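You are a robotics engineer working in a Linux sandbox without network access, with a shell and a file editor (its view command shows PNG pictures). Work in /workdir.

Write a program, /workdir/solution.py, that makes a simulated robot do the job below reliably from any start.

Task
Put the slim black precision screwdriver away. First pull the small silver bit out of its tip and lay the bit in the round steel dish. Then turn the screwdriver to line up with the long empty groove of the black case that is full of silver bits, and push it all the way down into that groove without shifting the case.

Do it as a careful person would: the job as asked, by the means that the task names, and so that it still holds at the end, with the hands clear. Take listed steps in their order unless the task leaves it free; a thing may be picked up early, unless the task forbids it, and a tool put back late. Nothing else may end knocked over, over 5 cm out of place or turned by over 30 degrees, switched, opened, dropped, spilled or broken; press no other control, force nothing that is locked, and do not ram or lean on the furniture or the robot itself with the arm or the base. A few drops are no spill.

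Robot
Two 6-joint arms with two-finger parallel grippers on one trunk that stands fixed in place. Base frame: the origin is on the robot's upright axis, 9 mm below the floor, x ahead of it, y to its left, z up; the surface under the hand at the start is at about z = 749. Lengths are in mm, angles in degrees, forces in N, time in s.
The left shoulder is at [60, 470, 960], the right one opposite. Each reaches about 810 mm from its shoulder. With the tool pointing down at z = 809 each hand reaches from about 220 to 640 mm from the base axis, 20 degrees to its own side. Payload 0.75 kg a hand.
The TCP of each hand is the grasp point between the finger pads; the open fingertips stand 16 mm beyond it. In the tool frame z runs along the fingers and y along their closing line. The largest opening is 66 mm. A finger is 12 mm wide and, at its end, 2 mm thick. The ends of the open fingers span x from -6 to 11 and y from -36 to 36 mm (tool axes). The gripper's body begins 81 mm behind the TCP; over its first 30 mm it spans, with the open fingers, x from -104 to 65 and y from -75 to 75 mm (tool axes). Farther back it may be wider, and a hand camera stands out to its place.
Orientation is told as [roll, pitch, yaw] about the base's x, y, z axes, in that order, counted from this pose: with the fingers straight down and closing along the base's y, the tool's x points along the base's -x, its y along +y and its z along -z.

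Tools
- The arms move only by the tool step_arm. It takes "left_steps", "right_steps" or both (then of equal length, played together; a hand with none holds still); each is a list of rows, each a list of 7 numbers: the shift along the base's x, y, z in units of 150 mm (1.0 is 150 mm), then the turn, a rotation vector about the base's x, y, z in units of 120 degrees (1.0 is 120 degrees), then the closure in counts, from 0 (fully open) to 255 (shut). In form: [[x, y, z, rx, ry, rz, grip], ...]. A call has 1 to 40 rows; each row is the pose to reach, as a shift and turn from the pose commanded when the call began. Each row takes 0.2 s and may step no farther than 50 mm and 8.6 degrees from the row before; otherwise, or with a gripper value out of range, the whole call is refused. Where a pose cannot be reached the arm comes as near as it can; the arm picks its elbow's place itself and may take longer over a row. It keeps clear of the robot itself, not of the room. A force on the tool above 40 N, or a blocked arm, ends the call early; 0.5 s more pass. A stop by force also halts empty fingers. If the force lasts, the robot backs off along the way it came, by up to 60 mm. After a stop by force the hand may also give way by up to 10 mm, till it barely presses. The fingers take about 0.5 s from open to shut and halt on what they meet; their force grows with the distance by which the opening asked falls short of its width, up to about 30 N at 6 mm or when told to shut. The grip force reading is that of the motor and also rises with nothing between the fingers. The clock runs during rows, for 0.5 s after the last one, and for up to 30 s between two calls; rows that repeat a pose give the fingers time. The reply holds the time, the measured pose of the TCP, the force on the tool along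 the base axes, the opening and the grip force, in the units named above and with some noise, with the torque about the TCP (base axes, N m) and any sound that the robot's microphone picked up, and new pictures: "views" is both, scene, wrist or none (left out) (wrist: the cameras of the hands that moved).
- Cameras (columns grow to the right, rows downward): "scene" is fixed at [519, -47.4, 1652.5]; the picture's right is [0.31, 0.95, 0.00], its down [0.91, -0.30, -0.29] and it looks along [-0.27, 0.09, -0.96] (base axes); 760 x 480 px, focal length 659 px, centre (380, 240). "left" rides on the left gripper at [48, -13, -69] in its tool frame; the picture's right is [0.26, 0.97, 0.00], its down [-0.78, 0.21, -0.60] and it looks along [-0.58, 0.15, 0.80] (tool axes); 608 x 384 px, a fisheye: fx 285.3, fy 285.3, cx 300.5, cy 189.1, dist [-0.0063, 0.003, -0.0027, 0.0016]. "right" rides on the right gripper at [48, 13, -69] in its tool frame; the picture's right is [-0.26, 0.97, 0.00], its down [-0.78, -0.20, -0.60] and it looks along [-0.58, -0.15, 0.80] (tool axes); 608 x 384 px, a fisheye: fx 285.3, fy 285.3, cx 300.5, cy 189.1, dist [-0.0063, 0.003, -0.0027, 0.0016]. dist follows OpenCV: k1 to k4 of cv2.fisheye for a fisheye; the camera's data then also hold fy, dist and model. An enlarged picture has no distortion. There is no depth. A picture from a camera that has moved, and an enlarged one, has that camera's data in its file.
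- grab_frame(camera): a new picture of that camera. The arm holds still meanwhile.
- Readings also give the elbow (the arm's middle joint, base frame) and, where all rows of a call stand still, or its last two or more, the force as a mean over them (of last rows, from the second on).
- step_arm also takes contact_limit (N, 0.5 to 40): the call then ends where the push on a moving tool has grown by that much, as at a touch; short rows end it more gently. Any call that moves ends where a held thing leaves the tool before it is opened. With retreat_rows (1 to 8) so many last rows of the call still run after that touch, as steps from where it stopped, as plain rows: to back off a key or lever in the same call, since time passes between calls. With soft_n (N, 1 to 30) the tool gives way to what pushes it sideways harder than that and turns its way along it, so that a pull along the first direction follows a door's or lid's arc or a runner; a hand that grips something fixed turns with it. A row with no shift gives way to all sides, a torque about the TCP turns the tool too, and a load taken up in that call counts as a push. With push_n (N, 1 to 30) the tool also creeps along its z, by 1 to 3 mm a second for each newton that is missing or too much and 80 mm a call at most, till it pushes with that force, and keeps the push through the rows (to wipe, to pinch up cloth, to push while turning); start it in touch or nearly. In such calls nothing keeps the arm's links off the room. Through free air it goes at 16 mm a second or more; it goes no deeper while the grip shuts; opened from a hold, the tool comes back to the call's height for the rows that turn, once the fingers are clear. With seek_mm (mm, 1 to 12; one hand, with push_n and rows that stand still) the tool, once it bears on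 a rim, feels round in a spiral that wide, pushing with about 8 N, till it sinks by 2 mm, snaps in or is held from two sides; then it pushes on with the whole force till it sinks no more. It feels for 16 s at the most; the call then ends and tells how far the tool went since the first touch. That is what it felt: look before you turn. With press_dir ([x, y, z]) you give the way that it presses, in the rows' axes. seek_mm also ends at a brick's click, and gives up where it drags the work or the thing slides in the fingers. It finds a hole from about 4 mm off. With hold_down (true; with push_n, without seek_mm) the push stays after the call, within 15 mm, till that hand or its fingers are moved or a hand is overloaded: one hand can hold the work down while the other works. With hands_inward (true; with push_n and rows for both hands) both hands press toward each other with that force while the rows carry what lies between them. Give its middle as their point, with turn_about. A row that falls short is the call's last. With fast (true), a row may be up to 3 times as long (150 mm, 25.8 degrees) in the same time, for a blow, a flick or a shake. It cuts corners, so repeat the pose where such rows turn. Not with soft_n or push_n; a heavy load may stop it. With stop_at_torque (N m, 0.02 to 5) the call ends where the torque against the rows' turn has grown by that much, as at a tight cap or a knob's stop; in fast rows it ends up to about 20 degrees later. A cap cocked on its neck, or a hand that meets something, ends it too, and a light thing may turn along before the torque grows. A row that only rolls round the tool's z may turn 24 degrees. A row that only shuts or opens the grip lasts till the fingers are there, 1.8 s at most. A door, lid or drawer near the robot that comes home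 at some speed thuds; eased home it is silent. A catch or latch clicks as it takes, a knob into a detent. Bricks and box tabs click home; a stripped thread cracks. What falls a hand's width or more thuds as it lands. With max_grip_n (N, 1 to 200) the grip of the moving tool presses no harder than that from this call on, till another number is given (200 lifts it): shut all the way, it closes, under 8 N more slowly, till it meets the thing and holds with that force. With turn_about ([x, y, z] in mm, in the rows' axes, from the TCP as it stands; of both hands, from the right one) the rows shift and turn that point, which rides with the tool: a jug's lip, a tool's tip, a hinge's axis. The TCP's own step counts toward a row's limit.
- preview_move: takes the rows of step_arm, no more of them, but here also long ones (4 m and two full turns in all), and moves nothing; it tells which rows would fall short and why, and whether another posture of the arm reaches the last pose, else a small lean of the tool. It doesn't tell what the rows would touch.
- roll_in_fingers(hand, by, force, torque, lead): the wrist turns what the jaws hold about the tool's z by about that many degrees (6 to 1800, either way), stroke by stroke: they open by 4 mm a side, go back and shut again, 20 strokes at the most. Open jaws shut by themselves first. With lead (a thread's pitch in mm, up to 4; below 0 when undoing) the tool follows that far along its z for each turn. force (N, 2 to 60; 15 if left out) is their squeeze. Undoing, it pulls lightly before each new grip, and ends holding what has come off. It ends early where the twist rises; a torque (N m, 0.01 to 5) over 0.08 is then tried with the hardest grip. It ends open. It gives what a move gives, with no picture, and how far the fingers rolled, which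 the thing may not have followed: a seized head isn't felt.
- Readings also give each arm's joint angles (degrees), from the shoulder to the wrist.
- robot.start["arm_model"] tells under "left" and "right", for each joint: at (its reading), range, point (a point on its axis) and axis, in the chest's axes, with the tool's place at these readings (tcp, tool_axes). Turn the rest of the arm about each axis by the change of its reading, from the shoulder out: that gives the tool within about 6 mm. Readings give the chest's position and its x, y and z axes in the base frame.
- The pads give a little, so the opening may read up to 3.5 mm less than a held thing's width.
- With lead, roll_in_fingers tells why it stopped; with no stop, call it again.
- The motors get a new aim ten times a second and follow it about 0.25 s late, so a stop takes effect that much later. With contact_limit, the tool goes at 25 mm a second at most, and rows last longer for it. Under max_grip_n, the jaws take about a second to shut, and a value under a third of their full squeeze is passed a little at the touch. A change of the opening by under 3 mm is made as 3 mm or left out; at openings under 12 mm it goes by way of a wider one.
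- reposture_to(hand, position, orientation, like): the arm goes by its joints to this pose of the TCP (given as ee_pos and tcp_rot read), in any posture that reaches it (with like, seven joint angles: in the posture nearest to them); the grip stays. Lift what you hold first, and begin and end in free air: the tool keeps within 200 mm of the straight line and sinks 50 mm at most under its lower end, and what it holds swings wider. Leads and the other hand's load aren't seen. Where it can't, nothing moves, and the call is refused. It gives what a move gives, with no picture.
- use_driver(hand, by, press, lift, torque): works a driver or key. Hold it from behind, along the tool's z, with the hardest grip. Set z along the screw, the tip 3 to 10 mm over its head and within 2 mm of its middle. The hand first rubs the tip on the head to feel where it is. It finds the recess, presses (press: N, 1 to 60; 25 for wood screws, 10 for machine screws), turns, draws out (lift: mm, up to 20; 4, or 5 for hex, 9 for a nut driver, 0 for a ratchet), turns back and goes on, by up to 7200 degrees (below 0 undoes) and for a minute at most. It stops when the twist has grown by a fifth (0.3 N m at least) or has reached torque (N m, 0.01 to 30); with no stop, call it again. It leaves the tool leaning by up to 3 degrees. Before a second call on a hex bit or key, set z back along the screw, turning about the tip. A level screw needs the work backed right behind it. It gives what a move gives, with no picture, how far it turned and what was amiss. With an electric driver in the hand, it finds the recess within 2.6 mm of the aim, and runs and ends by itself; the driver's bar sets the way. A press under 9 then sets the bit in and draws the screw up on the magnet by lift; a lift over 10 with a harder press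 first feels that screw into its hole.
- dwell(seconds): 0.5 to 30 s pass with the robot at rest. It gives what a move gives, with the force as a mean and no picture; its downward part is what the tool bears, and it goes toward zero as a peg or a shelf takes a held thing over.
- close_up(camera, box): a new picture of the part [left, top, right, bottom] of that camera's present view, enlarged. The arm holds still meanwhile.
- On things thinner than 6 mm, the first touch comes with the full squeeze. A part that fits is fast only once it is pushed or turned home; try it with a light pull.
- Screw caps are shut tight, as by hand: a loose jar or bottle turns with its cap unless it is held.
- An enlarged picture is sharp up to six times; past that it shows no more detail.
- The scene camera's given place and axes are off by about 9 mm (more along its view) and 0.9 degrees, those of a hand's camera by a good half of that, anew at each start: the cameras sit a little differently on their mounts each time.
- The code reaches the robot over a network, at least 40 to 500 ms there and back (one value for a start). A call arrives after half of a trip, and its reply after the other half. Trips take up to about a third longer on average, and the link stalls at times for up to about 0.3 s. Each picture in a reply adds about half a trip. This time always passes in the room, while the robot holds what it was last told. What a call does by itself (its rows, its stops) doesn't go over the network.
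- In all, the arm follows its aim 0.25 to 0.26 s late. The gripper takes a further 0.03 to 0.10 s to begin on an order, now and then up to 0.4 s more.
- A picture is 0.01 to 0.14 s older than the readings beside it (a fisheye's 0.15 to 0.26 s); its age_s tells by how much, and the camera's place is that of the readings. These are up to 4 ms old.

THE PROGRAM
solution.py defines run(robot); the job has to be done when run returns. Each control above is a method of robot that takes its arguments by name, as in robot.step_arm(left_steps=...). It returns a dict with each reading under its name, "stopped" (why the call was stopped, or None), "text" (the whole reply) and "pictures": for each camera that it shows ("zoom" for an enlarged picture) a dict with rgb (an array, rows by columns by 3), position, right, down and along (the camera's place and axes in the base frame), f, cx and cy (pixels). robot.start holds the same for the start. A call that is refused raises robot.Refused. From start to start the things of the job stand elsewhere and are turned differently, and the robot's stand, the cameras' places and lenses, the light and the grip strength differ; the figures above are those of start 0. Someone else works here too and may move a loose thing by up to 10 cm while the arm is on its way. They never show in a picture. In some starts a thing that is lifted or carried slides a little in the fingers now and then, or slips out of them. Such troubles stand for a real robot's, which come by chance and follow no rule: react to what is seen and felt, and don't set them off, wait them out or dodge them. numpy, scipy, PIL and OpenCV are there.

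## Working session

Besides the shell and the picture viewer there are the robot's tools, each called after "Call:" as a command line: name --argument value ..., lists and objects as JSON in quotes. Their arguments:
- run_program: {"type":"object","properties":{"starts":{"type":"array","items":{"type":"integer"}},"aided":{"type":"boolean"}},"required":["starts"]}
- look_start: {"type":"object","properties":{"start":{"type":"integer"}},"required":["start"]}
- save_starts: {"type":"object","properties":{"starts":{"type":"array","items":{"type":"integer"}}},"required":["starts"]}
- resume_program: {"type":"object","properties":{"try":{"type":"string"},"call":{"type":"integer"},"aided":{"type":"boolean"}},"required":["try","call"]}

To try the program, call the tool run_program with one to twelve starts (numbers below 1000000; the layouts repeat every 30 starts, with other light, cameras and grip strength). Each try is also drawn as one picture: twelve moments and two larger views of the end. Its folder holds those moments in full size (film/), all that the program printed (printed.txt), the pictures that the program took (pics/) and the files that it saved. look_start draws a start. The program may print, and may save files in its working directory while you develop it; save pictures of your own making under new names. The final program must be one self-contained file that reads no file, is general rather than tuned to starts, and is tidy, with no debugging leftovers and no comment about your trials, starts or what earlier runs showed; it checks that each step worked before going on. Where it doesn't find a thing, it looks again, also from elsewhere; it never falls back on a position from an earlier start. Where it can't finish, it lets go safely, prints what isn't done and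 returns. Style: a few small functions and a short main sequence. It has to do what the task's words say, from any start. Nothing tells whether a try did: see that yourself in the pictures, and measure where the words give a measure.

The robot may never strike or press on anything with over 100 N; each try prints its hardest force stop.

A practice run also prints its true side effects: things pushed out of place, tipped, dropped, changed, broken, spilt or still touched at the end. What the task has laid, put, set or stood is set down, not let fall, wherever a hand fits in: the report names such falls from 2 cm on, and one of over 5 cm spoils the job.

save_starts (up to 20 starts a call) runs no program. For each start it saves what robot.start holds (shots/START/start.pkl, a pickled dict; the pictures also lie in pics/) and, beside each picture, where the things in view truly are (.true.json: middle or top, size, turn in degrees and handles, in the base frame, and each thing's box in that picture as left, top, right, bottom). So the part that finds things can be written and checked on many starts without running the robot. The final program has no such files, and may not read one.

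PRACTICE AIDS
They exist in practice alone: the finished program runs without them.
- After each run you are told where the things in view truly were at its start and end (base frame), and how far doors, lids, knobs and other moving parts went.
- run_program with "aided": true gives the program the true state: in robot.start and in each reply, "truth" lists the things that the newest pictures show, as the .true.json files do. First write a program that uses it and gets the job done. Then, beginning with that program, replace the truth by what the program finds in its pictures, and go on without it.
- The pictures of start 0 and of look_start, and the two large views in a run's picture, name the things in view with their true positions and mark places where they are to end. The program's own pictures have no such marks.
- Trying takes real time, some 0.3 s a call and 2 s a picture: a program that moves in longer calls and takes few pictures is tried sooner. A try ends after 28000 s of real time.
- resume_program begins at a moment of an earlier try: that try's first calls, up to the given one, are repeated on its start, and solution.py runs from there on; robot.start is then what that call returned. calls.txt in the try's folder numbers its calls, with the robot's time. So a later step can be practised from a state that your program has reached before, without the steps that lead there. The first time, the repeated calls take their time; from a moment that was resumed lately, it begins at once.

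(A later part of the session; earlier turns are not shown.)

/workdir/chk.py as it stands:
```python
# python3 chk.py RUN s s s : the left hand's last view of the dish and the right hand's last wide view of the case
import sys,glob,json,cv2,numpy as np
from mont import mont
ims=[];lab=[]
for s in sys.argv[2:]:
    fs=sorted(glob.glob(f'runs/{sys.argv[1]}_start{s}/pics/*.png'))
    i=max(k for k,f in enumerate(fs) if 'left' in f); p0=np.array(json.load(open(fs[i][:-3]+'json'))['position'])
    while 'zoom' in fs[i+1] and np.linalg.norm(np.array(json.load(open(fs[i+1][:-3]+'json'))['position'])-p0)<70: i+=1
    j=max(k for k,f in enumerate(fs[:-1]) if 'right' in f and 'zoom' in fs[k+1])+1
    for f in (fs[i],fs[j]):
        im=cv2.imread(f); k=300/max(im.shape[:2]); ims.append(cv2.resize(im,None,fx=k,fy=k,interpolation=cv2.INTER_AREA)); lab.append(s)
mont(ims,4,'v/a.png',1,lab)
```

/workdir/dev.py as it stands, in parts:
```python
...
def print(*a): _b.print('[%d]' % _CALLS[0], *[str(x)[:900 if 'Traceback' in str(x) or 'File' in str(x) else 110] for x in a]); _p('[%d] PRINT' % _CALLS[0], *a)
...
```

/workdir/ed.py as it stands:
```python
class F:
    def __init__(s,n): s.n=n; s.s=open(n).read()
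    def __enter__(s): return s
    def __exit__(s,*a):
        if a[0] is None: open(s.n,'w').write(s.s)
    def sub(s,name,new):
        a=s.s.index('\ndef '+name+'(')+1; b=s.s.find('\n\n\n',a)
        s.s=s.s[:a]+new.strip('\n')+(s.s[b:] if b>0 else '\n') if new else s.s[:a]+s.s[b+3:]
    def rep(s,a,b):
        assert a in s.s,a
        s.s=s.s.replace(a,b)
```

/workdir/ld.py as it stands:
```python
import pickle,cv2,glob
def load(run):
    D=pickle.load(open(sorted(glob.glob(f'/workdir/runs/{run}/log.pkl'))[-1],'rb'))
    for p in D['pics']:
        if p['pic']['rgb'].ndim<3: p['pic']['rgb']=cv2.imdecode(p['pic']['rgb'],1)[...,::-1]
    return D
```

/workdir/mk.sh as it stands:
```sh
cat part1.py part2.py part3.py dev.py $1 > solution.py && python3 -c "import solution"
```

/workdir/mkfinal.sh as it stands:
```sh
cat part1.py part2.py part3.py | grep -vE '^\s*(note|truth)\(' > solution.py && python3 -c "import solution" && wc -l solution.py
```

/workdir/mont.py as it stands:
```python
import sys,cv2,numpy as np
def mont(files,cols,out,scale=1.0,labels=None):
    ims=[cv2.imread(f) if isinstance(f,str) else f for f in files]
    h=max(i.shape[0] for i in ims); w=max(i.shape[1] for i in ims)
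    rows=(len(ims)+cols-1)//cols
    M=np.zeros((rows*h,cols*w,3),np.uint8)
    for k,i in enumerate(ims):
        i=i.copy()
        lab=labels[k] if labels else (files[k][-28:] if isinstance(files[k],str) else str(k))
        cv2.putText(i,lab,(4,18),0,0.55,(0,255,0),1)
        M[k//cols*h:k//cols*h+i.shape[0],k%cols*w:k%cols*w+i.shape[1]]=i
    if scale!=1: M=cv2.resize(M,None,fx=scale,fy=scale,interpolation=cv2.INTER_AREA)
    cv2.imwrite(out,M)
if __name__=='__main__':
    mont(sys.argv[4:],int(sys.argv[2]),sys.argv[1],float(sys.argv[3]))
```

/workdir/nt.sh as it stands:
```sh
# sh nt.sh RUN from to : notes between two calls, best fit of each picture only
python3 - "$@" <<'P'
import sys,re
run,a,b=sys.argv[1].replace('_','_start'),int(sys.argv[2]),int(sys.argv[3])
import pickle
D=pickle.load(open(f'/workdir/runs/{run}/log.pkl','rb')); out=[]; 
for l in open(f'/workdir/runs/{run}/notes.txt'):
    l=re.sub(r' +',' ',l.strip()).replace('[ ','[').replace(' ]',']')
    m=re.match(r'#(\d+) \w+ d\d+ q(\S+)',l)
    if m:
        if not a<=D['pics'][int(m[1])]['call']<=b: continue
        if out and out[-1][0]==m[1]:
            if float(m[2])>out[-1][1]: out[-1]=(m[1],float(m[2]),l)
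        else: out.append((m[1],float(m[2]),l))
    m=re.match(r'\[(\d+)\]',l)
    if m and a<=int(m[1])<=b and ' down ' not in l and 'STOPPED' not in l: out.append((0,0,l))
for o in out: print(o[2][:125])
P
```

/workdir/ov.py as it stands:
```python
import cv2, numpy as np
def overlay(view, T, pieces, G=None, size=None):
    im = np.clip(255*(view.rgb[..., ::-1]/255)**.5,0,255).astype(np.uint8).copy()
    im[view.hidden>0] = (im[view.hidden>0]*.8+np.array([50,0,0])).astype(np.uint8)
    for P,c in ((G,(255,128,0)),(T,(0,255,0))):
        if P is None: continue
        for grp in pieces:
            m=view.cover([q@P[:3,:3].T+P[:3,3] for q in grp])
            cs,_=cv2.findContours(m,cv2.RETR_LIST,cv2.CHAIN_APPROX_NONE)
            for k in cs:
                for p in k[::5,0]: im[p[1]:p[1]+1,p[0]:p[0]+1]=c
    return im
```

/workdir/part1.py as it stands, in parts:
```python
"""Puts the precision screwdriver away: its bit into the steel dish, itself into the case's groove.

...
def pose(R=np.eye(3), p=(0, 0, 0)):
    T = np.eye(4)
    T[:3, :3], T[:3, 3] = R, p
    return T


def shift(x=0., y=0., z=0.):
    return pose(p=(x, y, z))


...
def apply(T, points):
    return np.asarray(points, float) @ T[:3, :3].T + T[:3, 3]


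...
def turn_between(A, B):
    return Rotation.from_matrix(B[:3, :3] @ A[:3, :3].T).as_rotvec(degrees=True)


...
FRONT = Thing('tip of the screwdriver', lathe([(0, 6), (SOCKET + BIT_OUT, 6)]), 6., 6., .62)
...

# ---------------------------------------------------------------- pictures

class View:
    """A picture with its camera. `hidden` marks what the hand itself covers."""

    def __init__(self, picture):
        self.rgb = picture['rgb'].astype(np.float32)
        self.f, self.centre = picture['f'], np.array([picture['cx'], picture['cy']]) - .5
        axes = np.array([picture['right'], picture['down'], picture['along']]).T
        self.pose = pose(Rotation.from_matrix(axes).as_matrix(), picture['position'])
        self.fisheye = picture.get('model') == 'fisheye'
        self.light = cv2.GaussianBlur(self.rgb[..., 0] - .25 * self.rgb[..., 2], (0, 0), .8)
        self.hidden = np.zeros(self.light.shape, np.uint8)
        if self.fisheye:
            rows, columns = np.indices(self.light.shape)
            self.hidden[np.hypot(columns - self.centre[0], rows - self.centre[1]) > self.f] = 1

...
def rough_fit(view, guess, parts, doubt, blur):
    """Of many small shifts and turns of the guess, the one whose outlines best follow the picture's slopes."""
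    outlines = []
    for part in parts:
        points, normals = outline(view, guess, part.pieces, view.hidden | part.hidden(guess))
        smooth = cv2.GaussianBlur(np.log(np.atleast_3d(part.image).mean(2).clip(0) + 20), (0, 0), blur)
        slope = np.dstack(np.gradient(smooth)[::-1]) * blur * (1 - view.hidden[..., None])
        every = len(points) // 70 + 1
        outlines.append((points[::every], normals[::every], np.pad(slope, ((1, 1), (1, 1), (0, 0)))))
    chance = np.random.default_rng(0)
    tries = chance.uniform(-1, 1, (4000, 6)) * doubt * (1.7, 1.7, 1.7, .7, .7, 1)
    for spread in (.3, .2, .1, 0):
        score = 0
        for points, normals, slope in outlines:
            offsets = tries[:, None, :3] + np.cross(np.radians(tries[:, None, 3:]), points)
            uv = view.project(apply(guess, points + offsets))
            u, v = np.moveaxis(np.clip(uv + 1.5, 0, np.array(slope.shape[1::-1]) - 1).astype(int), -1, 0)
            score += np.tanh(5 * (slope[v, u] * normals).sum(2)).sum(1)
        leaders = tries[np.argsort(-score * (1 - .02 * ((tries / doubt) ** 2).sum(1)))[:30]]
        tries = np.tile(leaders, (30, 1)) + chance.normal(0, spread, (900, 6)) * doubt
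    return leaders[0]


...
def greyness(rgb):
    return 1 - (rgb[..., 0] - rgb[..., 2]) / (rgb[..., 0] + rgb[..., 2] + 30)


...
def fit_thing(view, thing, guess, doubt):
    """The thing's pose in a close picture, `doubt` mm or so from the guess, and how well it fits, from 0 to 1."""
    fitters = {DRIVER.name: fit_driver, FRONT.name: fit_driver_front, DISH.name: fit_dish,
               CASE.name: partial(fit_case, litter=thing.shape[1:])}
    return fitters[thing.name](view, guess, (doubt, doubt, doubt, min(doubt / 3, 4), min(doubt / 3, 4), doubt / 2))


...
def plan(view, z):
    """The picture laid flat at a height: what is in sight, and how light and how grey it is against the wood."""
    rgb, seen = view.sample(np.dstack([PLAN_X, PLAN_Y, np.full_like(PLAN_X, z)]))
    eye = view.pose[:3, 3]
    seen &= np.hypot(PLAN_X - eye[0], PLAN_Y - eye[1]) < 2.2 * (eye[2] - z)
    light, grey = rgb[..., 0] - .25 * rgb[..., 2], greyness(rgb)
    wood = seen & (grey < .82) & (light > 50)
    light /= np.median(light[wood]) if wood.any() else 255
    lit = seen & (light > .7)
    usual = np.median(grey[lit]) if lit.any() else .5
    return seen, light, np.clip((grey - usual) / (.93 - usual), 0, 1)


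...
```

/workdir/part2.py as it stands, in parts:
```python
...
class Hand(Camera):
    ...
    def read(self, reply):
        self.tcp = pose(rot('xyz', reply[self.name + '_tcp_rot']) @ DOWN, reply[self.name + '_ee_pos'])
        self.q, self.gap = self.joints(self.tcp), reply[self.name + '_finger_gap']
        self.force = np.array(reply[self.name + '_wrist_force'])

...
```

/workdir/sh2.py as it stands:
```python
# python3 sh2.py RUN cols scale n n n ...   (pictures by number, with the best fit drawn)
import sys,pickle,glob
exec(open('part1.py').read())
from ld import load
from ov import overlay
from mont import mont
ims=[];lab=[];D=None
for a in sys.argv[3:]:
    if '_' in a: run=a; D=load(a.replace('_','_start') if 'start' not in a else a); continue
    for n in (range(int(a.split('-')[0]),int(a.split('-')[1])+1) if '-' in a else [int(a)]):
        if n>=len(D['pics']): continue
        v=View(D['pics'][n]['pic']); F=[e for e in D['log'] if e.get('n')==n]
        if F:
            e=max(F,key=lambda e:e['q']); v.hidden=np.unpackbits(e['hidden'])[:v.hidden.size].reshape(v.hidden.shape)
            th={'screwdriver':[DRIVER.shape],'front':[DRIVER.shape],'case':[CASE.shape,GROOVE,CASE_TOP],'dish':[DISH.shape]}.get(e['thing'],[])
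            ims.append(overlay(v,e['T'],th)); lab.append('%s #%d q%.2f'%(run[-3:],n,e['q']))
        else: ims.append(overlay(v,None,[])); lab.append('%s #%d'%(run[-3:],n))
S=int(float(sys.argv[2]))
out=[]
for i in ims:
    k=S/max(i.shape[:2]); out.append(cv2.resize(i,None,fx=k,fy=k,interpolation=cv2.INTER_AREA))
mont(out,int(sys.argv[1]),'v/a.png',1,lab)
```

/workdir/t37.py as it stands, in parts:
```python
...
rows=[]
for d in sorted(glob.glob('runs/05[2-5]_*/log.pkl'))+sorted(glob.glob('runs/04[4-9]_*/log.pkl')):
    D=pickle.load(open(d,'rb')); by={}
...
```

```bash
cd /workdir && sh nt.sh 055_92 105 120; python3 sh2.py 3 520 055_92 30 32 33; cat > t38.py <<'P'
import sys,glob,pickle,time
exec(open('part1.py').read())
from ld import load
for run,n in (('055_start92',30),('055_start92',32),('052_start86',41)):
    D=load(run); E=[e for e in D['log'] if e.get('n')==n]; v=View(D['pics'][n]['pic']); v.hidden=np.unpackbits(E[0]['hidden'])[:v.hidden.size].reshape(v.hidden.shape)
    G=E[0]['guess']; print('cam in driver', apply(inv(G), v.pose[:3,3]).round())
    for off in [(x,y,0) for x in (0,-20,20) for y in (0,-20,20)]+[(5,20,-20)]:
        T,q=fit_thing(v,FRONT,G@shift(*off),15); T2,q2=fit_thing(v,FRONT,T,12)
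        print(n,off,round(q,2),(inv(G)@T)[:3,3].round(0),round(q2,2),(inv(G)@T2)[:3,3].round(0),turn_between(G,T2).round())
P
python3 t38.py
```

```text
[115] at pinch [58.4 -0. -4.9] want [58.5 0. -4.5]
[116] pinched 3.1
[117] SOUND heard: pop
[118] pulled 3.1 [85.6 -1.9 -3.4]
[118] == done pull_bit
cam in driver [155. -15. 148.]
30 (0, 0, 0) 0.37 [-14.  23. -31.] 0.45 [-11.  18. -40.] [-3.  1.  4.]
30 (0, -20, 0) 0.42 [-30.   3.  12.] 0.43 [-33.   3.  12.] [-4.  1.  8.]
30 (0, 20, 0) 0.28 [ 8. 12. -9.] 0.42 [  4.  14. -17.] [ 1. -0.  3.]
30 (-20, 0, 0) 0.53 [-34.   4.   8.] 0.47 [-36.   4.   5.] [-1.  0.  7.]
30 (-20, -20, 0) 0.43 [-35.   4.   7.] 0.45 [-34.   4.   9.] [-1.  0.  7.]
30 (-20, 20, 0) 0.49 [-35.   4.   7.] 0.5 [-36.   4.   5.] [-1.  0.  7.]
30 (20, 0, 0) 0.25 [ 8. 12. -1.] 0.24 [ 5. 13. -6.] [-3.  1.  3.]
30 (20, -20, 0) 0.23 [ 9. 11. -0.] 0.25 [ 7. 12. -4.] [-1.  0.  3.]
30 (20, 20, 0) 0.24 [ 9. 12. -1.] 0.25 [ 6. 12. -4.] [-2.  0.  3.]
30 (5, 20, -20) 0.46 [ -1.  15. -25.] 0.45 [ -1.  15. -25.] [-1.  0.  4.]
cam in driver [156. -13. 147.]
32 (0, 0, 0) 0.68 [  5.  19. -19.] 0.45 [  3.  13. -19.] [ 0. -0.  3.]
32 (0, -20, 0) 0.41 [-32.   3.   8.] 0.52 [-33.   3.   5.] [-3.  1. 10.]
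32 (0, 20, 0) 0.71 [  5.  20. -20.] 0.47 [  3.  14. -22.] [ 3. -1.  3.]
32 (-20, 0, 0) 0.49 [-34.   3.   4.] 0.49 [-35.   4.   3.] [-3.  1. 10.]
32 (-20, -20, 0) 0.47 [-33.   3.   4.] 0.5 [-34.   3.   4.] [-4.  1. 10.]
32 (-20, 20, 0) 0.44 [-37.   5.  -1.] 0.5 [-41.   6.  -6.] [ 3. -1.  7.]
32 (20, 0, 0) 0.22 [ 6. 12. -7.] 0.24 [  2.  13. -15.] [-2.  0.  4.]
32 (20, -20, 0) 0.22 [ 5. 12. -7.] 0.3 [  7.  12. -11.] [ 3. -1.  3.]
32 (20, 20, 0) 0.22 [  4.  12. -10.] 0.44 [  3.  13. -19.] [-1.  0.  4.]
32 (5, 20, -20) 0.45 [  2.  14. -22.] 0.45 [  1.  14. -24.] [ 2. -0.  3.]
cam in driver [159. -12. 149.]
41 (0, 0, 0) 0.81 [  8.  12. -13.] 0.79 [  9.  12. -13.] [ 5. -1. -1.]
41 (0, -20, 0) 0.8 [  9.  12. -12.] 0.74 [  9.  12. -14.] [ 6. -2. -1.]
41 (0, 20, 0) 0.83 [  8.  12. -13.] 0.79 [  9.  12. -12.] [ 5. -1. -1.]
41 (-20, 0, 0) 0.72 [  8.  12. -11.] 0.81 [  9.  12. -13.] [ 5. -1. -1.]
41 (-20, -20, 0) 0.58 [-45.  -5.   1.] 0.53 [-52.  -4.  -5.] [-2.  0. 10.]
41 (-20, 20, 0) 0.51 [  6.  12. -11.] 0.81 [  9.  12. -13.] [ 4. -1. -1.]
41 (20, 0, 0) 0.81 [  9.  12. -12.] 0.8 [  9.  12. -12.] [ 5. -1. -1.]
41 (20, -20, 0) 0.81 [  9.  12. -12.] 0.81 [  9.  12. -12.] [ 5. -1. -1.]
41 (20, 20, 0) 0.81 [  9.  12. -12.] 0.79 [  9.  12. -12.] [ 5. -1. -1.]
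41 (5, 20, -20) 0.36 [ -5.   8. -23.] 0.4 [ -7.   8. -26.] [-4.  1.  8.]
```

View /workdir/v/a.png

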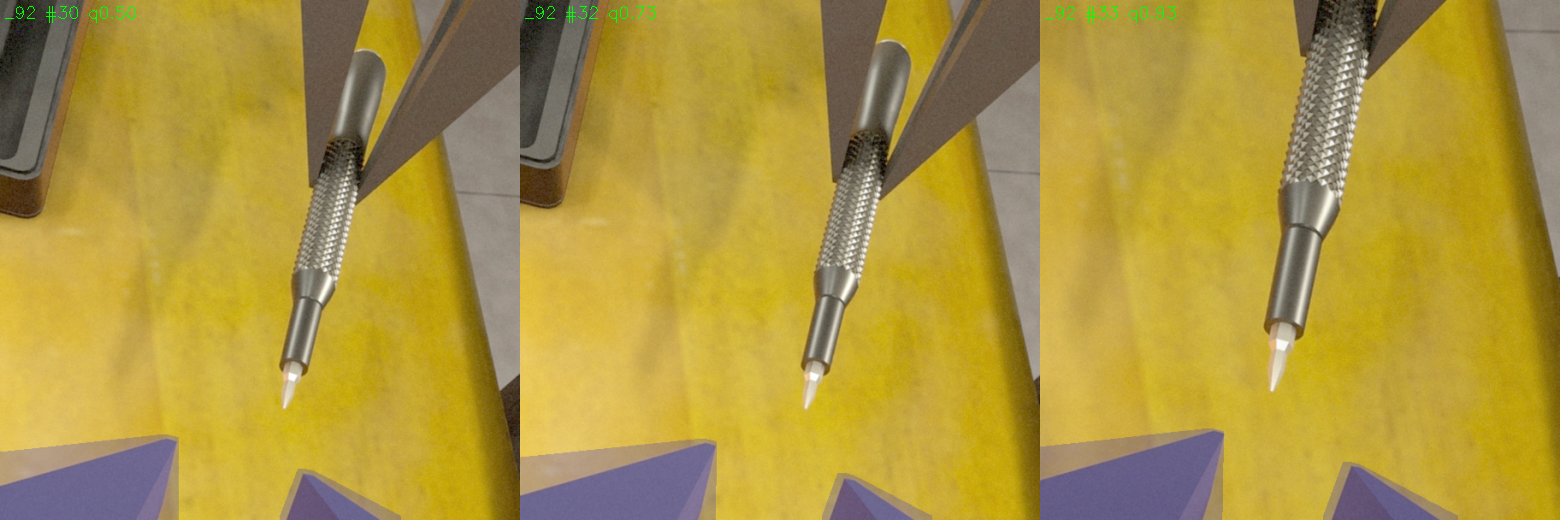

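```bash
cd /workdir && nproc && cat > t39.py <<'P'
import sys,glob,pickle,time,os
os.environ['OMP_NUM_THREADS']='1'; os.environ['OPENBLAS_NUM_THREADS']='1'
import numpy as np, cv2
cv2.setNumThreads(1)
from multiprocessing import Pool
src=open('part1.py').read()
OLD="np.atleast_3d(part.image).mean(2)"
assert OLD in src
V={}
for name,new in (('old',OLD),('r25',"((np.atleast_3d(part.image)[...,0]*4-np.atleast_3d(part.image)[...,-1])/3)"),('red',"np.atleast_3d(part.image)[...,0]")):
    g={}; exec(src.replace(OLD,new),g); V[name]=g
from ld import load
def job(run):
    D=load(run); by={}; out=[]
    for e in D['log']:
        if 'thing' in e and (e['thing'].startswith('tip') or e['thing'] in('screwdriver','front')) and np.isscalar(e['doubt']): by.setdefault(e['n'],[]).append(e)
    for n,E in by.items():
        r={}
        for name,g in V.items():
            v=g['View'](D['pics'][n]['pic']); v.hidden=np.unpackbits(E[0]['hidden'])[:v.hidden.size].reshape(v.hidden.shape)
            if v.pose[2,3]>1400: break
            th=g['DRIVER'] if E[0]['thing']=='screwdriver' else g['FRONT']
            R=[g['fit_thing'](v,th,e['guess'],e['doubt']) for e in E]
            r[name]=([q for _,q in R], g['best'](R)[0][:3,3])
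        if r: out.append((run,n,E[0]['thing'][:3],len(E),r))
    return out
runs=[d.split('/')[1] for d in sorted(glob.glob('runs/05[2-5]_*/log.pkl'))+sorted(glob.glob('runs/03[5-9]_*/log.pkl'))]
print(len(runs))
with Pool(os.cpu_count()) as p: R=sum(p.map(job,runs,1),[])
pickle.dump(R,open('/tmp/t39.pkl','wb'))
P
timeout 560 python3 t39.py; cat > t40.py <<'P'
import pickle,numpy as np
R=pickle.load(open('/tmp/t39.pkl','rb'))
for key in sorted({(r[2],r[3]) for r in R}):
    S=[r for r in R if (r[2],r[3])==key]
    for v in ('old','r25','red'):
        q=np.array([max(r[4][v][0]) for r in S]); top=np.array([max(max(r[4][w][0]) for w in r[4]) for r in S])
        conv=np.array([np.mean(np.array(r[4][v][0])>t-.1) for r,t in zip(S,top)])
        print(key,len(S),v,'q mean %.3f'%q.mean(),'low',np.sort(q)[:4].round(2),'conv %.2f'%conv.mean(),np.sort(conv)[:5].round(2))
P
python3 t40.py
```

```text
2
47Traceback (most recent call last):
  File "/workdir/t40.py", line 2, in <module>
    R=pickle.load(open('/tmp/t39.pkl','rb'))
                  ~~~~^^^^^^^^^^^^^^^^^^^^^
FileNotFoundError: [Errno 2] No such file or directory: '/tmp/t39.pkl'
```

```bash
cd /workdir && (python3 t39.py && python3 t40.py)
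```

```text
47
Still running in the background as job /tmp/bash_jobs.1000/a7dfec746251 (pid 11283).
```

```bash
cat /tmp/bash_jobs.1000/a7dfec746251/stdout
```

```text
47
('fro', 1) 1 old q mean 0.949 low [0.95] conv 1.00 [1.]
('fro', 1) 1 r25 q mean 0.948 low [0.95] conv 1.00 [1.]
('fro', 1) 1 red q mean 0.953 low [0.95] conv 1.00 [1.]
('fro', 3) 42 old q mean 0.955 low [0.91 0.91 0.91 0.92] conv 1.00 [1. 1. 1. 1. 1.]
('fro', 3) 42 r25 q mean 0.956 low [0.91 0.91 0.92 0.92] conv 1.00 [1. 1. 1. 1. 1.]
('fro', 3) 42 red q mean 0.956 low [0.9  0.91 0.91 0.93] conv 1.00 [1. 1. 1. 1. 1.]
('fro', 9) 11 old q mean 0.936 low [0.85 0.85 0.86 0.86] conv 0.81 [0.44 0.67 0.67 0.67 0.78]
('fro', 9) 11 r25 q mean 0.937 low [0.85 0.85 0.86 0.87] conv 0.93 [0.67 0.78 0.89 0.89 1.  ]
('fro', 9) 11 red q mean 0.937 low [0.85 0.85 0.86 0.88] conv 0.92 [0.67 0.78 0.89 0.89 0.89]
('scr', 3) 232 old q mean 0.849 low [0.   0.   0.53 0.59] conv 0.99 [0.   0.33 0.33 0.67 1.  ]
('scr', 3) 232 r25 q mean 0.848 low [0.  0.  0.  0.6] conv 0.99 [0.   0.33 0.67 1.   1.  ]
('scr', 3) 232 red q mean 0.850 low [0.   0.   0.53 0.59] conv 0.99 [0.   0.33 0.67 1.   1.  ]
('scr', 6) 478 old q mean 0.459 low [0. 0. 0. 0.] conv 0.61 [0. 0. 0. 0. 0.]
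('scr', 6) 478 r25 q mean 0.461 low [0. 0. 0. 0.] conv 0.63 [0. 0. 0. 0. 0.]
('scr', 6) 478 red q mean 0.458 low [0. 0. 0. 0.] conv 0.63 [0. 0. 0. 0. 0.]
('tip', 3) 153 old q mean 0.958 low [0.88 0.89 0.89 0.89] conv 1.00 [1. 1. 1. 1. 1.]
('tip', 3) 153 r25 q mean 0.959 low [0.88 0.89 0.89 0.89] conv 1.00 [1. 1. 1. 1. 1.]
('tip', 3) 153 red q mean 0.959 low [0.88 0.89 0.89 0.89] conv 1.00 [1. 1. 1. 1. 1.]
('tip', 9) 38 old q mean 0.926 low [0.53 0.71 0.82 0.83] conv 0.73 [0.   0.22 0.33 0.33 0.33]
('tip', 9) 38 r25 q mean 0.937 low [0.74 0.77 0.82 0.82] conv 0.86 [0.22 0.44 0.44 0.56 0.67]
('tip', 9) 38 red q mean 0.934 low [0.69 0.74 0.82 0.82] conv 0.83 [0.11 0.33 0.44 0.44 0.56]
```

```bash
cd /workdir && python3 - <<'P'
import pickle,numpy as np
R=pickle.load(open('/tmp/t39.pkl','rb'))
for r in R:
    a,b=max(r[4]['old'][0]),max(r[4]['r25'][0]); d=np.linalg.norm(r[4]['old'][1]-r[4]['r25'][1])
    lim=.5 if r[3]==3 else .7
    if r[2]=='scr' and ((a>lim)!=(b>lim) or (min(a,b)>lim and d>6)): print(r[:4],round(a,2),round(b,2),round(d,1))
from ed import F
with F('part1.py') as f:
    f.rep('''# ---------------------------------------------------------------- pictures

''','''# ---------------------------------------------------------------- pictures

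def lightness(image):
    """A brightness that favours the wood's colour over grey."""
    channels = np.atleast_3d(image)
    return channels[..., 0] - .25 * channels[..., -1]


''')
    f.rep("cv2.GaussianBlur(self.rgb[..., 0] - .25 * self.rgb[..., 2], (0, 0), .8)","cv2.GaussianBlur(lightness(self.rgb), (0, 0), .8)")
    f.rep("np.log(np.atleast_3d(part.image).mean(2).clip(0) + 20)","np.log(lightness(part.image).clip(0) + 15)")
    f.rep("light, grey = rgb[..., 0] - .25 * rgb[..., 2], greyness(rgb)","light, grey = lightness(rgb), greyness(rgb)")
P
sh mkfinal.sh; awk 'length>120' solution.py; grep -nE 'note|truth|pickle|open\(' solution.py; python3 -m pyflakes solution.py 2>/dev/null
```

```text
('052_start84', 176, 'scr', 6) 0.73 0.0 45.9
('052_start85', 54, 'scr', 6) 0.7 0.68 1.7
('053_start83', 27, 'scr', 3) 0.59 0.74 10.4
('054_start83', 28, 'scr', 3) 0.62 0.69 9.1
('038_start109', 23, 'scr', 6) 0.54 0.81 26.0
('038_start109', 25, 'scr', 3) 0.53 0.0 8.1
1290 solution.py
1242:    """After a step went wrong: notes what has left the hands and lifts them clear."""
```

```bash
cd /workdir && cp solution.py final_v5.py; for i in 1 2 3; do cp part$i.py part${i}_v5.py; done
```

```text
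(no output)
```

Call:
run_program --starts '[143,144,145,146,147,148,149,150,151,152]'

```text
start 143: the program ran to its end; ended at 319 s after 182 calls; force stops 0; side effects: none; picture: runs/056_start143/film.png
truly, at the start (base frame, mm): precision screwdriver middle [460.0, 119.0, 741.0], turned 10.0 degrees; steel parts dish middle [461.0, 325.0, 749.0], turned 162.0 degrees; bit case groove top [379.0, -34.0, 742.0], turned 170.0 degrees; checker test button middle [588.0, 240.0, 762.0], slid to -0.0 (shut 0.0, open 2.0); battery checker middle [599.0, 271.0, 750.0], turned 5.0 degrees; thick hex bit middle [393.0, -78.0, 756.0], turned 170.0 degrees; thin hex bit middle [395.0, -67.0, 756.0], turned 170.0 degrees; thick hex bit middle [407.0, -80.0, 756.0], turned 170.0 degrees; nut socket bit middle [419.0, -94.0, 756.0], turned 170.0 degrees; flat-tip bit middle [397.0, -56.0, 756.0], turned 170.0 degrees; thin hex bit middle [409.0, -69.0, 756.0], turned 170.0 degrees; nut socket bit middle [400.0, -35.0, 756.0], turned 170.0 degrees; pointed bit middle [398.0, -45.0, 756.0], turned 170.0 degrees; flat-tip bit middle [411.0, -59.0, 756.0], turned 170.0 degrees; thick hex bit middle [421.0, -83.0, 756.0], turned 170.0 degrees; nut socket bit middle [434.0, -96.0, 756.0], turned 170.0 degrees
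truly, at the end (base frame, mm): precision screwdriver middle [379.0, -34.0, 748.0], turned 80.0 degrees; steel parts dish middle [461.0, 325.0, 749.0], turned 162.0 degrees; bit case groove top [379.0, -34.0, 742.0], turned 170.0 degrees; cross-head bit middle [462.0, 323.0, 750.0], turned -173.0 degrees; motor driver board middle [531.0, 486.0, 740.0], turned 5.0 degrees; charger start button middle [635.0, 400.0, 762.0], slid to -0.0 (shut 0.0, open 2.0); battery charger middle [646.0, 431.0, 750.0], turned 5.0 degrees
truly, parts that move: checker test button slides from 0 (shut) to 2 (open) mm: -0 at the start, -0 to -0 on the way, -0 at the end; charger start button slides from 0 (shut) to 2 (open) mm: -0 at the start, -0 to -0 on the way, -0 at the end

start 144: the program ran to its end; ended at 351 s after 251 calls; force stops 0; side effects: none; picture: runs/056_start144/film.png
truly, at the start (base frame, mm): precision screwdriver middle [442.0, 73.0, 750.0], turned 6.0 degrees; steel parts dish middle [296.0, 285.0, 759.0], turned 133.0 degrees; bit case groove top [349.0, -74.0, 751.0], turned 166.0 degrees; bit case middle [384.0, -83.0, 754.0], turned 166.0 degrees; kitchen scale tare button middle [549.0, -206.0, 763.0], slid to -0.0 (shut 0.0, open 2.0); kitchen scale middle [635.0, -150.0, 753.0], turned -89.0 degrees; spare chassis middle [582.0, 39.0, 753.0], turned 1.0 degrees; checker test button middle [578.0, 184.0, 772.0], slid to -0.0 (shut 0.0, open 2.0)
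truly, at the end (base frame, mm): precision screwdriver middle [350.0, -74.0, 757.0], turned 75.0 degrees; steel parts dish middle [296.0, 285.0, 759.0], turned 133.0 degrees; bit case groove top [350.0, -73.0, 751.0], turned 166.0 degrees; cross-head bit middle [297.0, 284.0, 760.0], turned -4.0 degrees; motor driver board middle [540.0, 434.0, 750.0], turned 1.0 degrees; brass tip cleaner middle [522.0, 694.0, 756.0], turned 1.0 degrees; solder reel middle [552.0, 630.0, 756.0], turned 21.0 degrees; soldering iron stand middle [584.0, 524.0, 768.0], turned 1.0 degrees; pliers middle [616.0, -518.0, 752.0], turned 101.0 degrees; soldering iron middle [616.0, 524.0, 779.0], turned 4.0 degrees; solder wick spool middle [592.0, 691.0, 748.0], turned 51.0 degrees; nut socket bit middle [357.0, -129.0, 765.0], turned 166.0 degrees; nut socket bit middle [371.0, -132.0, 765.0], turned 166.0 degrees; nut socket bit middle [385.0, -136.0, 765.0], turned 166.0 degrees; nut socket bit middle [399.0, -140.0, 765.0], turned 166.0 degrees; nut socket bit middle [413.0, -143.0, 765.0], turned 166.0 degrees
truly, parts that move: kitchen scale tare button slides from 0 (shut) to 2 (open) mm: -0 at the start, -0 to -0 on the way, -0 at the end; checker test button slides from 0 (shut) to 2 (open) mm: -0 at the start, -0 to -0 on the way, -0 at the end; charger start button slides from 0 (shut) to 2 (open) mm: -0 at the start, -0 to -0 on the way, -0 at the end; dial turns from 0 (shut) to 355 (open) degrees: 0 at the start, 0 to 0 on the way, 0 at the end
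pull_bit: the screwdriver is no longer where the right hand saw it
pull_bit: the screwdriver is no longer where the right hand saw it
pull_bit: the screwdriver is no longer where the right hand saw it
pull_bit: the screwdriver is no longer where the right hand saw it
pull_bit: the screwdriver is no longer where the right hand saw it

start 145: the program ran to its end; ended at 191 s after 146 calls; force stops 0; side effects: none; picture: runs/056_start145/film.png
truly, at the start (base frame, mm): precision screwdriver middle [504.0, -41.0, 754.0], turned 0.0 degrees; steel parts dish middle [372.0, 215.0, 763.0], turned -76.0 degrees; bit case groove top [397.0, -177.0, 755.0], turned 159.0 degrees; nut socket bit middle [399.0, -233.0, 769.0], turned 160.0 degrees; nut socket bit middle [412.0, -238.0, 769.0], turned 160.0 degrees; nut socket bit middle [426.0, -243.0, 769.0], turned 160.0 degrees; thick hex bit middle [402.0, -223.0, 769.0], turned 160.0 degrees; nut socket bit middle [439.0, -248.0, 769.0], turned 160.0 degrees; thick hex bit middle [416.0, -228.0, 769.0], turned 160.0 degrees; thick hex bit middle [430.0, -233.0, 769.0], turned 160.0 degrees; thin hex bit middle [406.0, -213.0, 769.0], turned 160.0 degrees; nut socket bit middle [453.0, -253.0, 769.0], turned 160.0 degrees; thin hex bit middle [420.0, -218.0, 769.0], turned 160.0 degrees; thick hex bit middle [443.0, -238.0, 769.0], turned 160.0 degrees; thin hex bit middle [433.0, -223.0, 769.0], turned 160.0 degrees; flat-tip bit middle [410.0, -202.0, 769.0], turned 160.0 degrees
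truly, at the end (base frame, mm): precision screwdriver middle [399.0, -179.0, 761.0], turned 69.0 degrees; steel parts dish middle [371.0, 215.0, 763.0], turned -76.0 degrees; bit case groove top [397.0, -177.0, 755.0], turned 159.0 degrees; nut socket bit middle [399.0, -233.0, 769.0], turned 160.0 degrees; nut socket bit middle [412.0, -238.0, 769.0], turned 160.0 degrees; nut socket bit middle [426.0, -243.0, 769.0], turned 160.0 degrees; nut socket bit middle [440.0, -248.0, 769.0], turned 160.0 degrees; nut socket bit middle [453.0, -253.0, 769.0], turned 160.0 degrees; cross-head bit middle [374.0, 209.0, 764.0], turned -8.0 degrees; thick hex bit middle [416.0, -228.0, 769.0], turned 160.0 degrees; thick hex bit middle [430.0, -233.0, 769.0], turned 160.0 degrees; thick hex bit middle [443.0, -238.0, 769.0], turned 160.0 degrees; thick hex bit middle [457.0, -243.0, 769.0], turned 160.0 degrees; thin hex bit middle [406.0, -212.0, 769.0], turned 160.0 degrees; thin hex bit middle [420.0, -218.0, 769.0], turned 160.0 degrees; thin hex bit middle [434.0, -223.0, 769.0], turned 160.0 degrees

start 146: the program ran to its end; ended at 401 s after 299 calls; force stops 0; side effects: none; picture: runs/056_start146/film.png
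truly, at the start (base frame, mm): precision screwdriver middle [478.0, 96.0, 749.0], turned 11.0 degrees; steel parts dish middle [393.0, 336.0, 757.0], turned 156.0 degrees; bit case groove top [400.0, -59.0, 750.0], turned 171.0 degrees; nut socket bit middle [413.0, -113.0, 764.0], turned 171.0 degrees; nut socket bit middle [427.0, -115.0, 764.0], turned 171.0 degrees; nut socket bit middle [441.0, -118.0, 764.0], turned 171.0 degrees; thick hex bit middle [414.0, -102.0, 764.0], turned 171.0 degrees; thick hex bit middle [429.0, -105.0, 764.0], turned 171.0 degrees; thin hex bit middle [416.0, -91.0, 764.0], turned 171.0 degrees; nut socket bit middle [456.0, -120.0, 764.0], turned 171.0 degrees; thin hex bit middle [430.0, -94.0, 764.0], turned 171.0 degrees; thick hex bit middle [443.0, -107.0, 764.0], turned 171.0 degrees; flat-tip bit middle [418.0, -81.0, 764.0], turned 171.0 degrees; thin hex bit middle [445.0, -96.0, 764.0], turned 171.0 degrees; flat-tip bit middle [432.0, -83.0, 764.0], turned 171.0 degrees; thick hex bit middle [457.0, -109.0, 764.0], turned 171.0 degrees
truly, at the end (base frame, mm): precision screwdriver middle [401.0, -57.0, 756.0], turned 170.0 degrees; steel parts dish middle [393.0, 335.0, 757.0], turned 156.0 degrees; bit case groove top [401.0, -58.0, 750.0], turned 171.0 degrees; cross-head bit middle [394.0, 334.0, 758.0], turned 8.0 degrees; motor driver board middle [542.0, 464.0, 749.0], turned 6.0 degrees; soldering iron stand middle [578.0, 559.0, 766.0], turned 6.0 degrees; soldering iron middle [609.0, 562.0, 778.0], turned 10.0 degrees
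truly, parts that move: checker test button slides from 0 (shut) to 2 (open) mm: -0 at the start, -0 to -0 on the way, -0 at the end; charger start button slides from 0 (shut) to 2 (open) mm: -0 at the start, -0 to -0 on the way, -0 at the end
pull_bit: the right arm was stopped: stopped in row 4 (right hand): the held thing left the tool; the commanded pose is now the measured one
pull_bit: the left arm was stopped: stopped in row 3 (left hand): the held thing left the tool; the commanded pose is now the measured one

start 147: the program ran to its end; ended at 309 s after 199 calls; force stops 0; side effects: none; picture: runs/056_start147/film.png
truly, at the start (base frame, mm): precision screwdriver middle [539.0, 15.0, 750.0], turned 1.0 degrees; steel parts dish middle [531.0, 288.0, 759.0], turned -127.0 degrees; bit case groove top [437.0, -124.0, 751.0], turned 162.0 degrees; bit case middle [471.0, -136.0, 754.0], turned 162.0 degrees; kitchen scale tare button middle [627.0, -270.0, 763.0], slid to -0.0 (shut 0.0, open 2.0)
truly, at the end (base frame, mm): precision screwdriver middle [437.0, -124.0, 757.0], turned 71.0 degrees; steel parts dish middle [530.0, 288.0, 759.0], turned -127.0 degrees; bit case groove top [437.0, -124.0, 751.0], turned 162.0 degrees; cross-head bit middle [533.0, 288.0, 760.0], turned 9.0 degrees; nut socket bit middle [441.0, -180.0, 765.0], turned 162.0 degrees; nut socket bit middle [454.0, -184.0, 765.0], turned 162.0 degrees; nut socket bit middle [482.0, -194.0, 765.0], turned 162.0 degrees
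truly, parts that move: kitchen scale tare button slides from 0 (shut) to 2 (open) mm: -0 at the start, -0 to -0 on the way, -0 at the end; checker test button slides from 0 (shut) to 2 (open) mm: -0 at the start, -0 to -0 on the way, -0 at the end; black clamp screw turns from 0 (shut) to 771 (open) degrees: 0 at the start, 0 to 0 on the way, 0 at the end; silver clamp screw turns from 0 (shut) to 771 (open) degrees: 0 at the start, 0 to 0 on the way, 0 at the end; charger start button slides from 0 (shut) to 2 (open) mm: -0 at the start, -0 to -0 on the way, -0 at the end

start 148: the program ran to its end; ended at 304 s after 196 calls; force stops 0; side effects: none; picture: runs/056_start148/film.png
truly, at the start (base frame, mm): precision screwdriver middle [526.0, 90.0, 740.0], turned 6.0 degrees; steel parts dish middle [382.0, 365.0, 748.0], turned -175.0 degrees; bit case groove top [436.0, -58.0, 741.0], turned 166.0 degrees; nut socket bit middle [443.0, -113.0, 755.0], turned 166.0 degrees; nut socket bit middle [457.0, -117.0, 755.0], turned 166.0 degrees; nut socket bit middle [472.0, -120.0, 755.0], turned 166.0 degrees; nut socket bit middle [486.0, -124.0, 755.0], turned 166.0 degrees; nut socket bit middle [457.0, -60.0, 755.0], turned 166.0 degrees; nut socket bit middle [471.0, -64.0, 755.0], turned 166.0 degrees; bit case middle [470.0, -67.0, 743.0], turned 166.0 degrees; kitchen scale tare button middle [637.0, -188.0, 753.0], slid to -0.0 (shut 0.0, open 2.0); kitchen scale middle [722.0, -132.0, 743.0], turned -89.0 degrees; spare chassis middle [667.0, 57.0, 742.0], turned 1.0 degrees; checker test button middle [661.0, 202.0, 761.0], slid to -0.0 (shut 0.0, open 2.0)
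truly, at the end (base frame, mm): precision screwdriver middle [438.0, -60.0, 747.0], turned -12.0 degrees; steel parts dish middle [380.0, 365.0, 748.0], turned -175.0 degrees; bit case groove top [440.0, -58.0, 741.0], turned 167.0 degrees; cross-head bit middle [382.0, 359.0, 749.0], turned 10.0 degrees; motor driver board middle [621.0, 451.0, 739.0], turned 1.0 degrees
truly, parts that move: kitchen scale tare button slides from 0 (shut) to 2 (open) mm: -0 at the start, -0 to -0 on the way, -0 at the end; checker test button slides from 0 (shut) to 2 (open) mm: -0 at the start, -0 to -0 on the way, -0 at the end; charger start button slides from 0 (shut) to 2 (open) mm: -0 at the start, -0 to -0 on the way, -0 at the end

start 149: the program ran to its end; ended at 337 s after 247 calls; force stops 0; side effects: none; picture: runs/056_start149/film.png
truly, at the start (base frame, mm): precision screwdriver middle [457.0, 27.0, 749.0], turned 1.0 degrees; steel parts dish middle [442.0, 161.0, 758.0], turned -22.0 degrees; bit case groove top [355.0, -112.0, 750.0], turned 162.0 degrees; nut socket bit middle [372.0, -173.0, 764.0], turned 162.0 degrees; nut socket bit middle [386.0, -177.0, 764.0], turned 162.0 degrees; nut socket bit middle [359.0, -168.0, 764.0], turned 162.0 degrees; nut socket bit middle [400.0, -182.0, 764.0], turned 162.0 degrees; nut socket bit middle [414.0, -186.0, 764.0], turned 162.0 degrees; nut socket bit middle [376.0, -116.0, 764.0], turned 162.0 degrees; bit case middle [389.0, -124.0, 753.0], turned 162.0 degrees; kitchen scale tare button middle [546.0, -258.0, 762.0], slid to -0.0 (shut 0.0, open 2.0); kitchen scale middle [635.0, -208.0, 752.0], turned -93.0 degrees; spare chassis middle [594.0, -16.0, 752.0], turned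 -3.0 degrees; checker test button middle [601.0, 129.0, 771.0], slid to -0.0 (shut 0.0, open 2.0)
truly, at the end (base frame, mm): precision screwdriver middle [355.0, -113.0, 756.0], turned -19.0 degrees; steel parts dish middle [442.0, 161.0, 758.0], turned -22.0 degrees; bit case groove top [355.0, -112.0, 750.0], turned 162.0 degrees; brass tip cleaner middle [580.0, 641.0, 755.0], turned 177.0 degrees; nut socket bit middle [373.0, -173.0, 764.0], turned 162.0 degrees; nut socket bit middle [359.0, -168.0, 764.0], turned 162.0 degrees; nut socket bit middle [386.0, -177.0, 764.0], turned 162.0 degrees; motor driver board middle [579.0, 381.0, 748.0], turned -3.0 degrees; nut socket bit middle [400.0, -182.0, 764.0], turned 162.0 degrees; nut socket bit middle [414.0, -186.0, 764.0], turned 162.0 degrees; pliers middle [590.0, -574.0, 751.0], turned 97.0 degrees; thick hex bit middle [376.0, -162.0, 764.0], turned 162.0 degrees; thick hex bit middle [390.0, -167.0, 764.0], turned 162.0 degrees; thick hex bit middle [404.0, -171.0, 764.0], turned 162.0 degrees; solder reel middle [605.0, 576.0, 753.0], turned 17.0 degrees; thick hex bit middle [417.0, -176.0, 764.0], turned 162.0 degrees
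truly, parts that move: kitchen scale tare button slides from 0 (shut) to 2 (open) mm: -0 at the start, -0 to -0 on the way, -0 at the end; checker test button slides from 0 (shut) to 2 (open) mm: -0 at the start, -0 to -0 on the way, -0 at the end; charger start button slides from 0 (shut) to 2 (open) mm: -0 at the start, -0 to -0 on the way, -0 at the end
pull_bit: the left arm was stopped: stopped in row 4 (left hand): the held thing left the tool; the commanded pose is now the measured one
pull_bit: the right arm was stopped: stopped in row 4 (right hand): the held thing left the tool; the commanded pose is now the measured one

start 150: the program ran to its end; ended at 253 s after 194 calls; force stops 0; side effects: none; picture: runs/056_start150/film.png
truly, at the start (base frame, mm): precision screwdriver middle [449.0, 29.0, 755.0], turned 7.0 degrees; steel parts dish middle [446.0, 133.0, 764.0], turned 165.0 degrees; bit case groove top [362.0, -120.0, 756.0], turned 168.0 degrees; nut socket bit middle [386.0, -178.0, 770.0], turned 168.0 degrees; nut socket bit middle [371.0, -175.0, 770.0], turned 168.0 degrees; nut socket bit middle [400.0, -181.0, 770.0], turned 168.0 degrees; nut socket bit middle [414.0, -184.0, 770.0], turned 168.0 degrees; thick hex bit middle [388.0, -167.0, 770.0], turned 168.0 degrees; thick hex bit middle [374.0, -164.0, 770.0], turned 168.0 degrees; thick hex bit middle [402.0, -170.0, 770.0], turned 168.0 degrees; thin hex bit middle [390.0, -157.0, 770.0], turned 168.0 degrees; thin hex bit middle [376.0, -154.0, 770.0], turned 168.0 degrees; flat-tip bit middle [393.0, -146.0, 770.0], turned 168.0 degrees; thick hex bit middle [416.0, -174.0, 770.0], turned 168.0 degrees; nut socket bit middle [428.0, -187.0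, 770.0], turned 168.0 degrees; nut socket bit middle [397.0, -125.0, 770.0], turned 168.0 degrees
truly, at the end (base frame, mm): precision screwdriver middle [362.0, -118.0, 762.0], turned 168.0 degrees; steel parts dish middle [446.0, 133.0, 764.0], turned 165.0 degrees; bit case groove top [363.0, -119.0, 756.0], turned 167.0 degrees; motor driver board middle [534.0, 394.0, 755.0], turned 3.0 degrees; nut socket bit middle [372.0, -174.0, 770.0], turned 168.0 degrees; nut socket bit middle [386.0, -177.0, 770.0], turned 168.0 degrees; nut socket bit middle [400.0, -181.0, 770.0], turned 168.0 degrees; nut socket bit middle [414.0, -184.0, 770.0], turned 168.0 degrees; nut socket bit middle [428.0, -187.0, 770.0], turned 168.0 degrees; thick hex bit middle [374.0, -164.0, 770.0], turned 168.0 degrees; thick hex bit middle [388.0, -167.0, 770.0], turned 168.0 degrees; thick hex bit middle [403.0, -170.0, 770.0], turned 168.0 degrees; thick hex bit middle [417.0, -173.0, 770.0], turned 168.0 degrees; thick hex bit middle [431.0, -176.0, 770.0], turned 168.0 degrees; thin hex bit middle [377.0, -153.0, 770.0], turned 168.0 degrees; thin hex bit middle [391.0, -156.0, 770.0], turned 168.0 degrees
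truly, parts that move: checker test button slides from 0 (shut) to 2 (open) mm: -0 at the start, -0 to -0 on the way, -0 at the end; charger start button slides from 0 (shut) to 2 (open) mm: -0 at the start, -0 to -0 on the way, -0 at the end; black clamp screw turns from 0 (shut) to 771 (open) degrees: 0 at the start, 0 to 0 on the way, 0 at the end

start 151: the program ran to its end; ended at 256 s after 148 calls; force stops 0; side effects: none; picture: runs/056_start151/film.png
truly, at the start (base frame, mm): precision screwdriver middle [478.0, 7.0, 744.0], turned 3.0 degrees; steel parts dish middle [342.0, 250.0, 752.0], turned 93.0 degrees; bit case groove top [380.0, -135.0, 744.0], turned 163.0 degrees; nut socket bit middle [385.0, -191.0, 758.0], turned 163.0 degrees; nut socket bit middle [399.0, -195.0, 758.0], turned 163.0 degrees; thick hex bit middle [388.0, -181.0, 758.0], turned 163.0 degrees; thin hex bit middle [391.0, -170.0, 758.0], turned 163.0 degrees; nut socket bit middle [413.0, -199.0, 758.0], turned 163.0 degrees; thick hex bit middle [402.0, -185.0, 758.0], turned 163.0 degrees; thin hex bit middle [405.0, -174.0, 758.0], turned 163.0 degrees; flat-tip bit middle [394.0, -160.0, 758.0], turned 163.0 degrees; nut socket bit middle [401.0, -139.0, 758.0], turned 163.0 degrees; pointed bit middle [398.0, -149.0, 758.0], turned 163.0 degrees; thick hex bit middle [416.0, -189.0, 758.0], turned 163.0 degrees; flat-tip bit middle [408.0, -164.0, 758.0], turned 163.0 degrees; nut socket bit middle [427.0, -204.0, 758.0], turned 163.0 degrees
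truly, at the end (base frame, mm): precision screwdriver middle [382.0, -134.0, 751.0], turned 73.0 degrees; steel parts dish middle [342.0, 250.0, 752.0], turned 93.0 degrees; bit case groove top [380.0, -135.0, 744.0], turned 163.0 degrees; cross-head bit middle [343.0, 247.0, 753.0], turned -6.0 degrees; nut socket bit middle [385.0, -191.0, 758.0], turned 163.0 degrees; nut socket bit middle [399.0, -195.0, 758.0], turned 163.0 degrees; nut socket bit middle [413.0, -199.0, 758.0], turned 163.0 degrees; nut socket bit middle [427.0, -203.0, 758.0], turned 163.0 degrees; nut socket bit middle [441.0, -208.0, 758.0], turned 163.0 degrees; thick hex bit middle [402.0, -184.0, 758.0], turned 163.0 degrees; thick hex bit middle [416.0, -189.0, 758.0], turned 163.0 degrees; thick hex bit middle [430.0, -193.0, 758.0], turned 163.0 degrees; thin hex bit middle [392.0, -170.0, 758.0], turned 163.0 degrees; motor driver board middle [591.0, 364.0, 743.0], turned -2.0 degrees; thick hex bit middle [444.0, -197.0, 758.0], turned 163.0 degrees; thin hex bit middle [406.0, -174.0, 758.0], turned 163.0 degrees
truly, parts that move: checker test button slides from 0 (shut) to 2 (open) mm: -0 at the start, -0 to -0 on the way, -0 at the end; charger start button slides from 0 (shut) to 2 (open) mm: -0 at the start, -0 to -0 on the way, -0 at the end

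start 152: the program ran to its end; ended at 259 s after 191 calls; force stops 0; side effects: none; picture: runs/056_start152/film.png
truly, at the start (base frame, mm): precision screwdriver middle [467.0, 92.0, 748.0], turned 10.0 degrees; steel parts dish middle [420.0, 387.0, 757.0], turned 12.0 degrees; bit case groove top [386.0, -60.0, 749.0], turned 170.0 degrees; nut socket bit middle [397.0, -115.0, 763.0], turned 170.0 degrees; thick hex bit middle [399.0, -104.0, 763.0], turned 170.0 degrees; thin hex bit middle [401.0, -94.0, 763.0], turned 170.0 degrees; nut socket bit middle [407.0, -61.0, 763.0], turned 170.0 degrees; flat-tip bit middle [403.0, -83.0, 763.0], turned 170.0 degrees; pointed bit middle [405.0, -72.0, 763.0], turned 170.0 degrees; nut socket bit middle [411.0, -118.0, 763.0], turned 170.0 degrees; thick hex bit middle [413.0, -107.0, 763.0], turned 170.0 degrees; thin hex bit middle [415.0, -96.0, 763.0], turned 170.0 degrees; nut socket bit middle [421.0, -64.0, 763.0], turned 170.0 degrees; nut socket bit middle [426.0, -120.0, 763.0], turned 170.0 degrees; thick hex bit middle [428.0, -109.0, 763.0], turned 170.0 degrees; nut socket bit middle [435.0, -67.0, 763.0], turned 170.0 degrees
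truly, at the end (base frame, mm): precision screwdriver middle [384.0, -62.0, 756.0], turned 169.0 degrees; steel parts dish middle [420.0, 387.0, 757.0], turned 12.0 degrees; bit case groove top [385.0, -61.0, 749.0], turned 170.0 degrees; cross-head bit middle [421.0, 387.0, 758.0], turned -164.0 degrees; motor driver board middle [537.0, 460.0, 747.0], turned 5.0 degrees; brass tip cleaner middle [500.0, 718.0, 754.0], turned -175.0 degrees; solder reel middle [535.0, 656.0, 753.0], turned 25.0 degrees; soldering iron stand middle [575.0, 553.0, 766.0], turned 5.0 degrees; soldering iron middle [606.0, 556.0, 777.0], turned 8.0 degrees
truly, parts that move: checker test button slides from 0 (shut) to 2 (open) mm: -0 at the start, -0 to -0 on the way, -0 at the end; charger start button slides from 0 (shut) to 2 (open) mm: -0 at the start, -0 to -0 on the way, -0 at the end
```

```bash
cd /workdir && python3 chk.py 056 149 150; cp v/a.png v/b.png; sh mk.sh; tail -32 runs/056_start148/calls.txt | cut -c1-150
```

```text
165 253.4 s close_up
166 254.1 s close_up
167 256.1 s step_arm
168 257.5 s step_arm
169 258.9 s step_arm
170 260.2 s step_arm
171 261.6 s step_arm
172 263.6 s step_arm
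173 265.3 s step_arm
174 267.3 s step_arm
175 272.3 s step_arm
176 272.6 s grab_frame
177 273.7 s close_up
178 276.2 s step_arm
179 277.6 s step_arm
180 277.8 s close_up
181 279.6 s step_arm
182 281.0 s step_arm
183 281.3 s close_up
184 283.1 s step_arm
185 284.5 s step_arm
186 285.9 s step_arm
187 287.2 s step_arm
188 288.6 s step_arm
189 290.0 s step_arm
190 291.4 s step_arm
191 292.7 s step_arm
192 294.3 s step_arm
193 296.3 s step_arm
194 297.9 s step_arm
195 299.8 s step_arm
196 303.6 s step_arm
```

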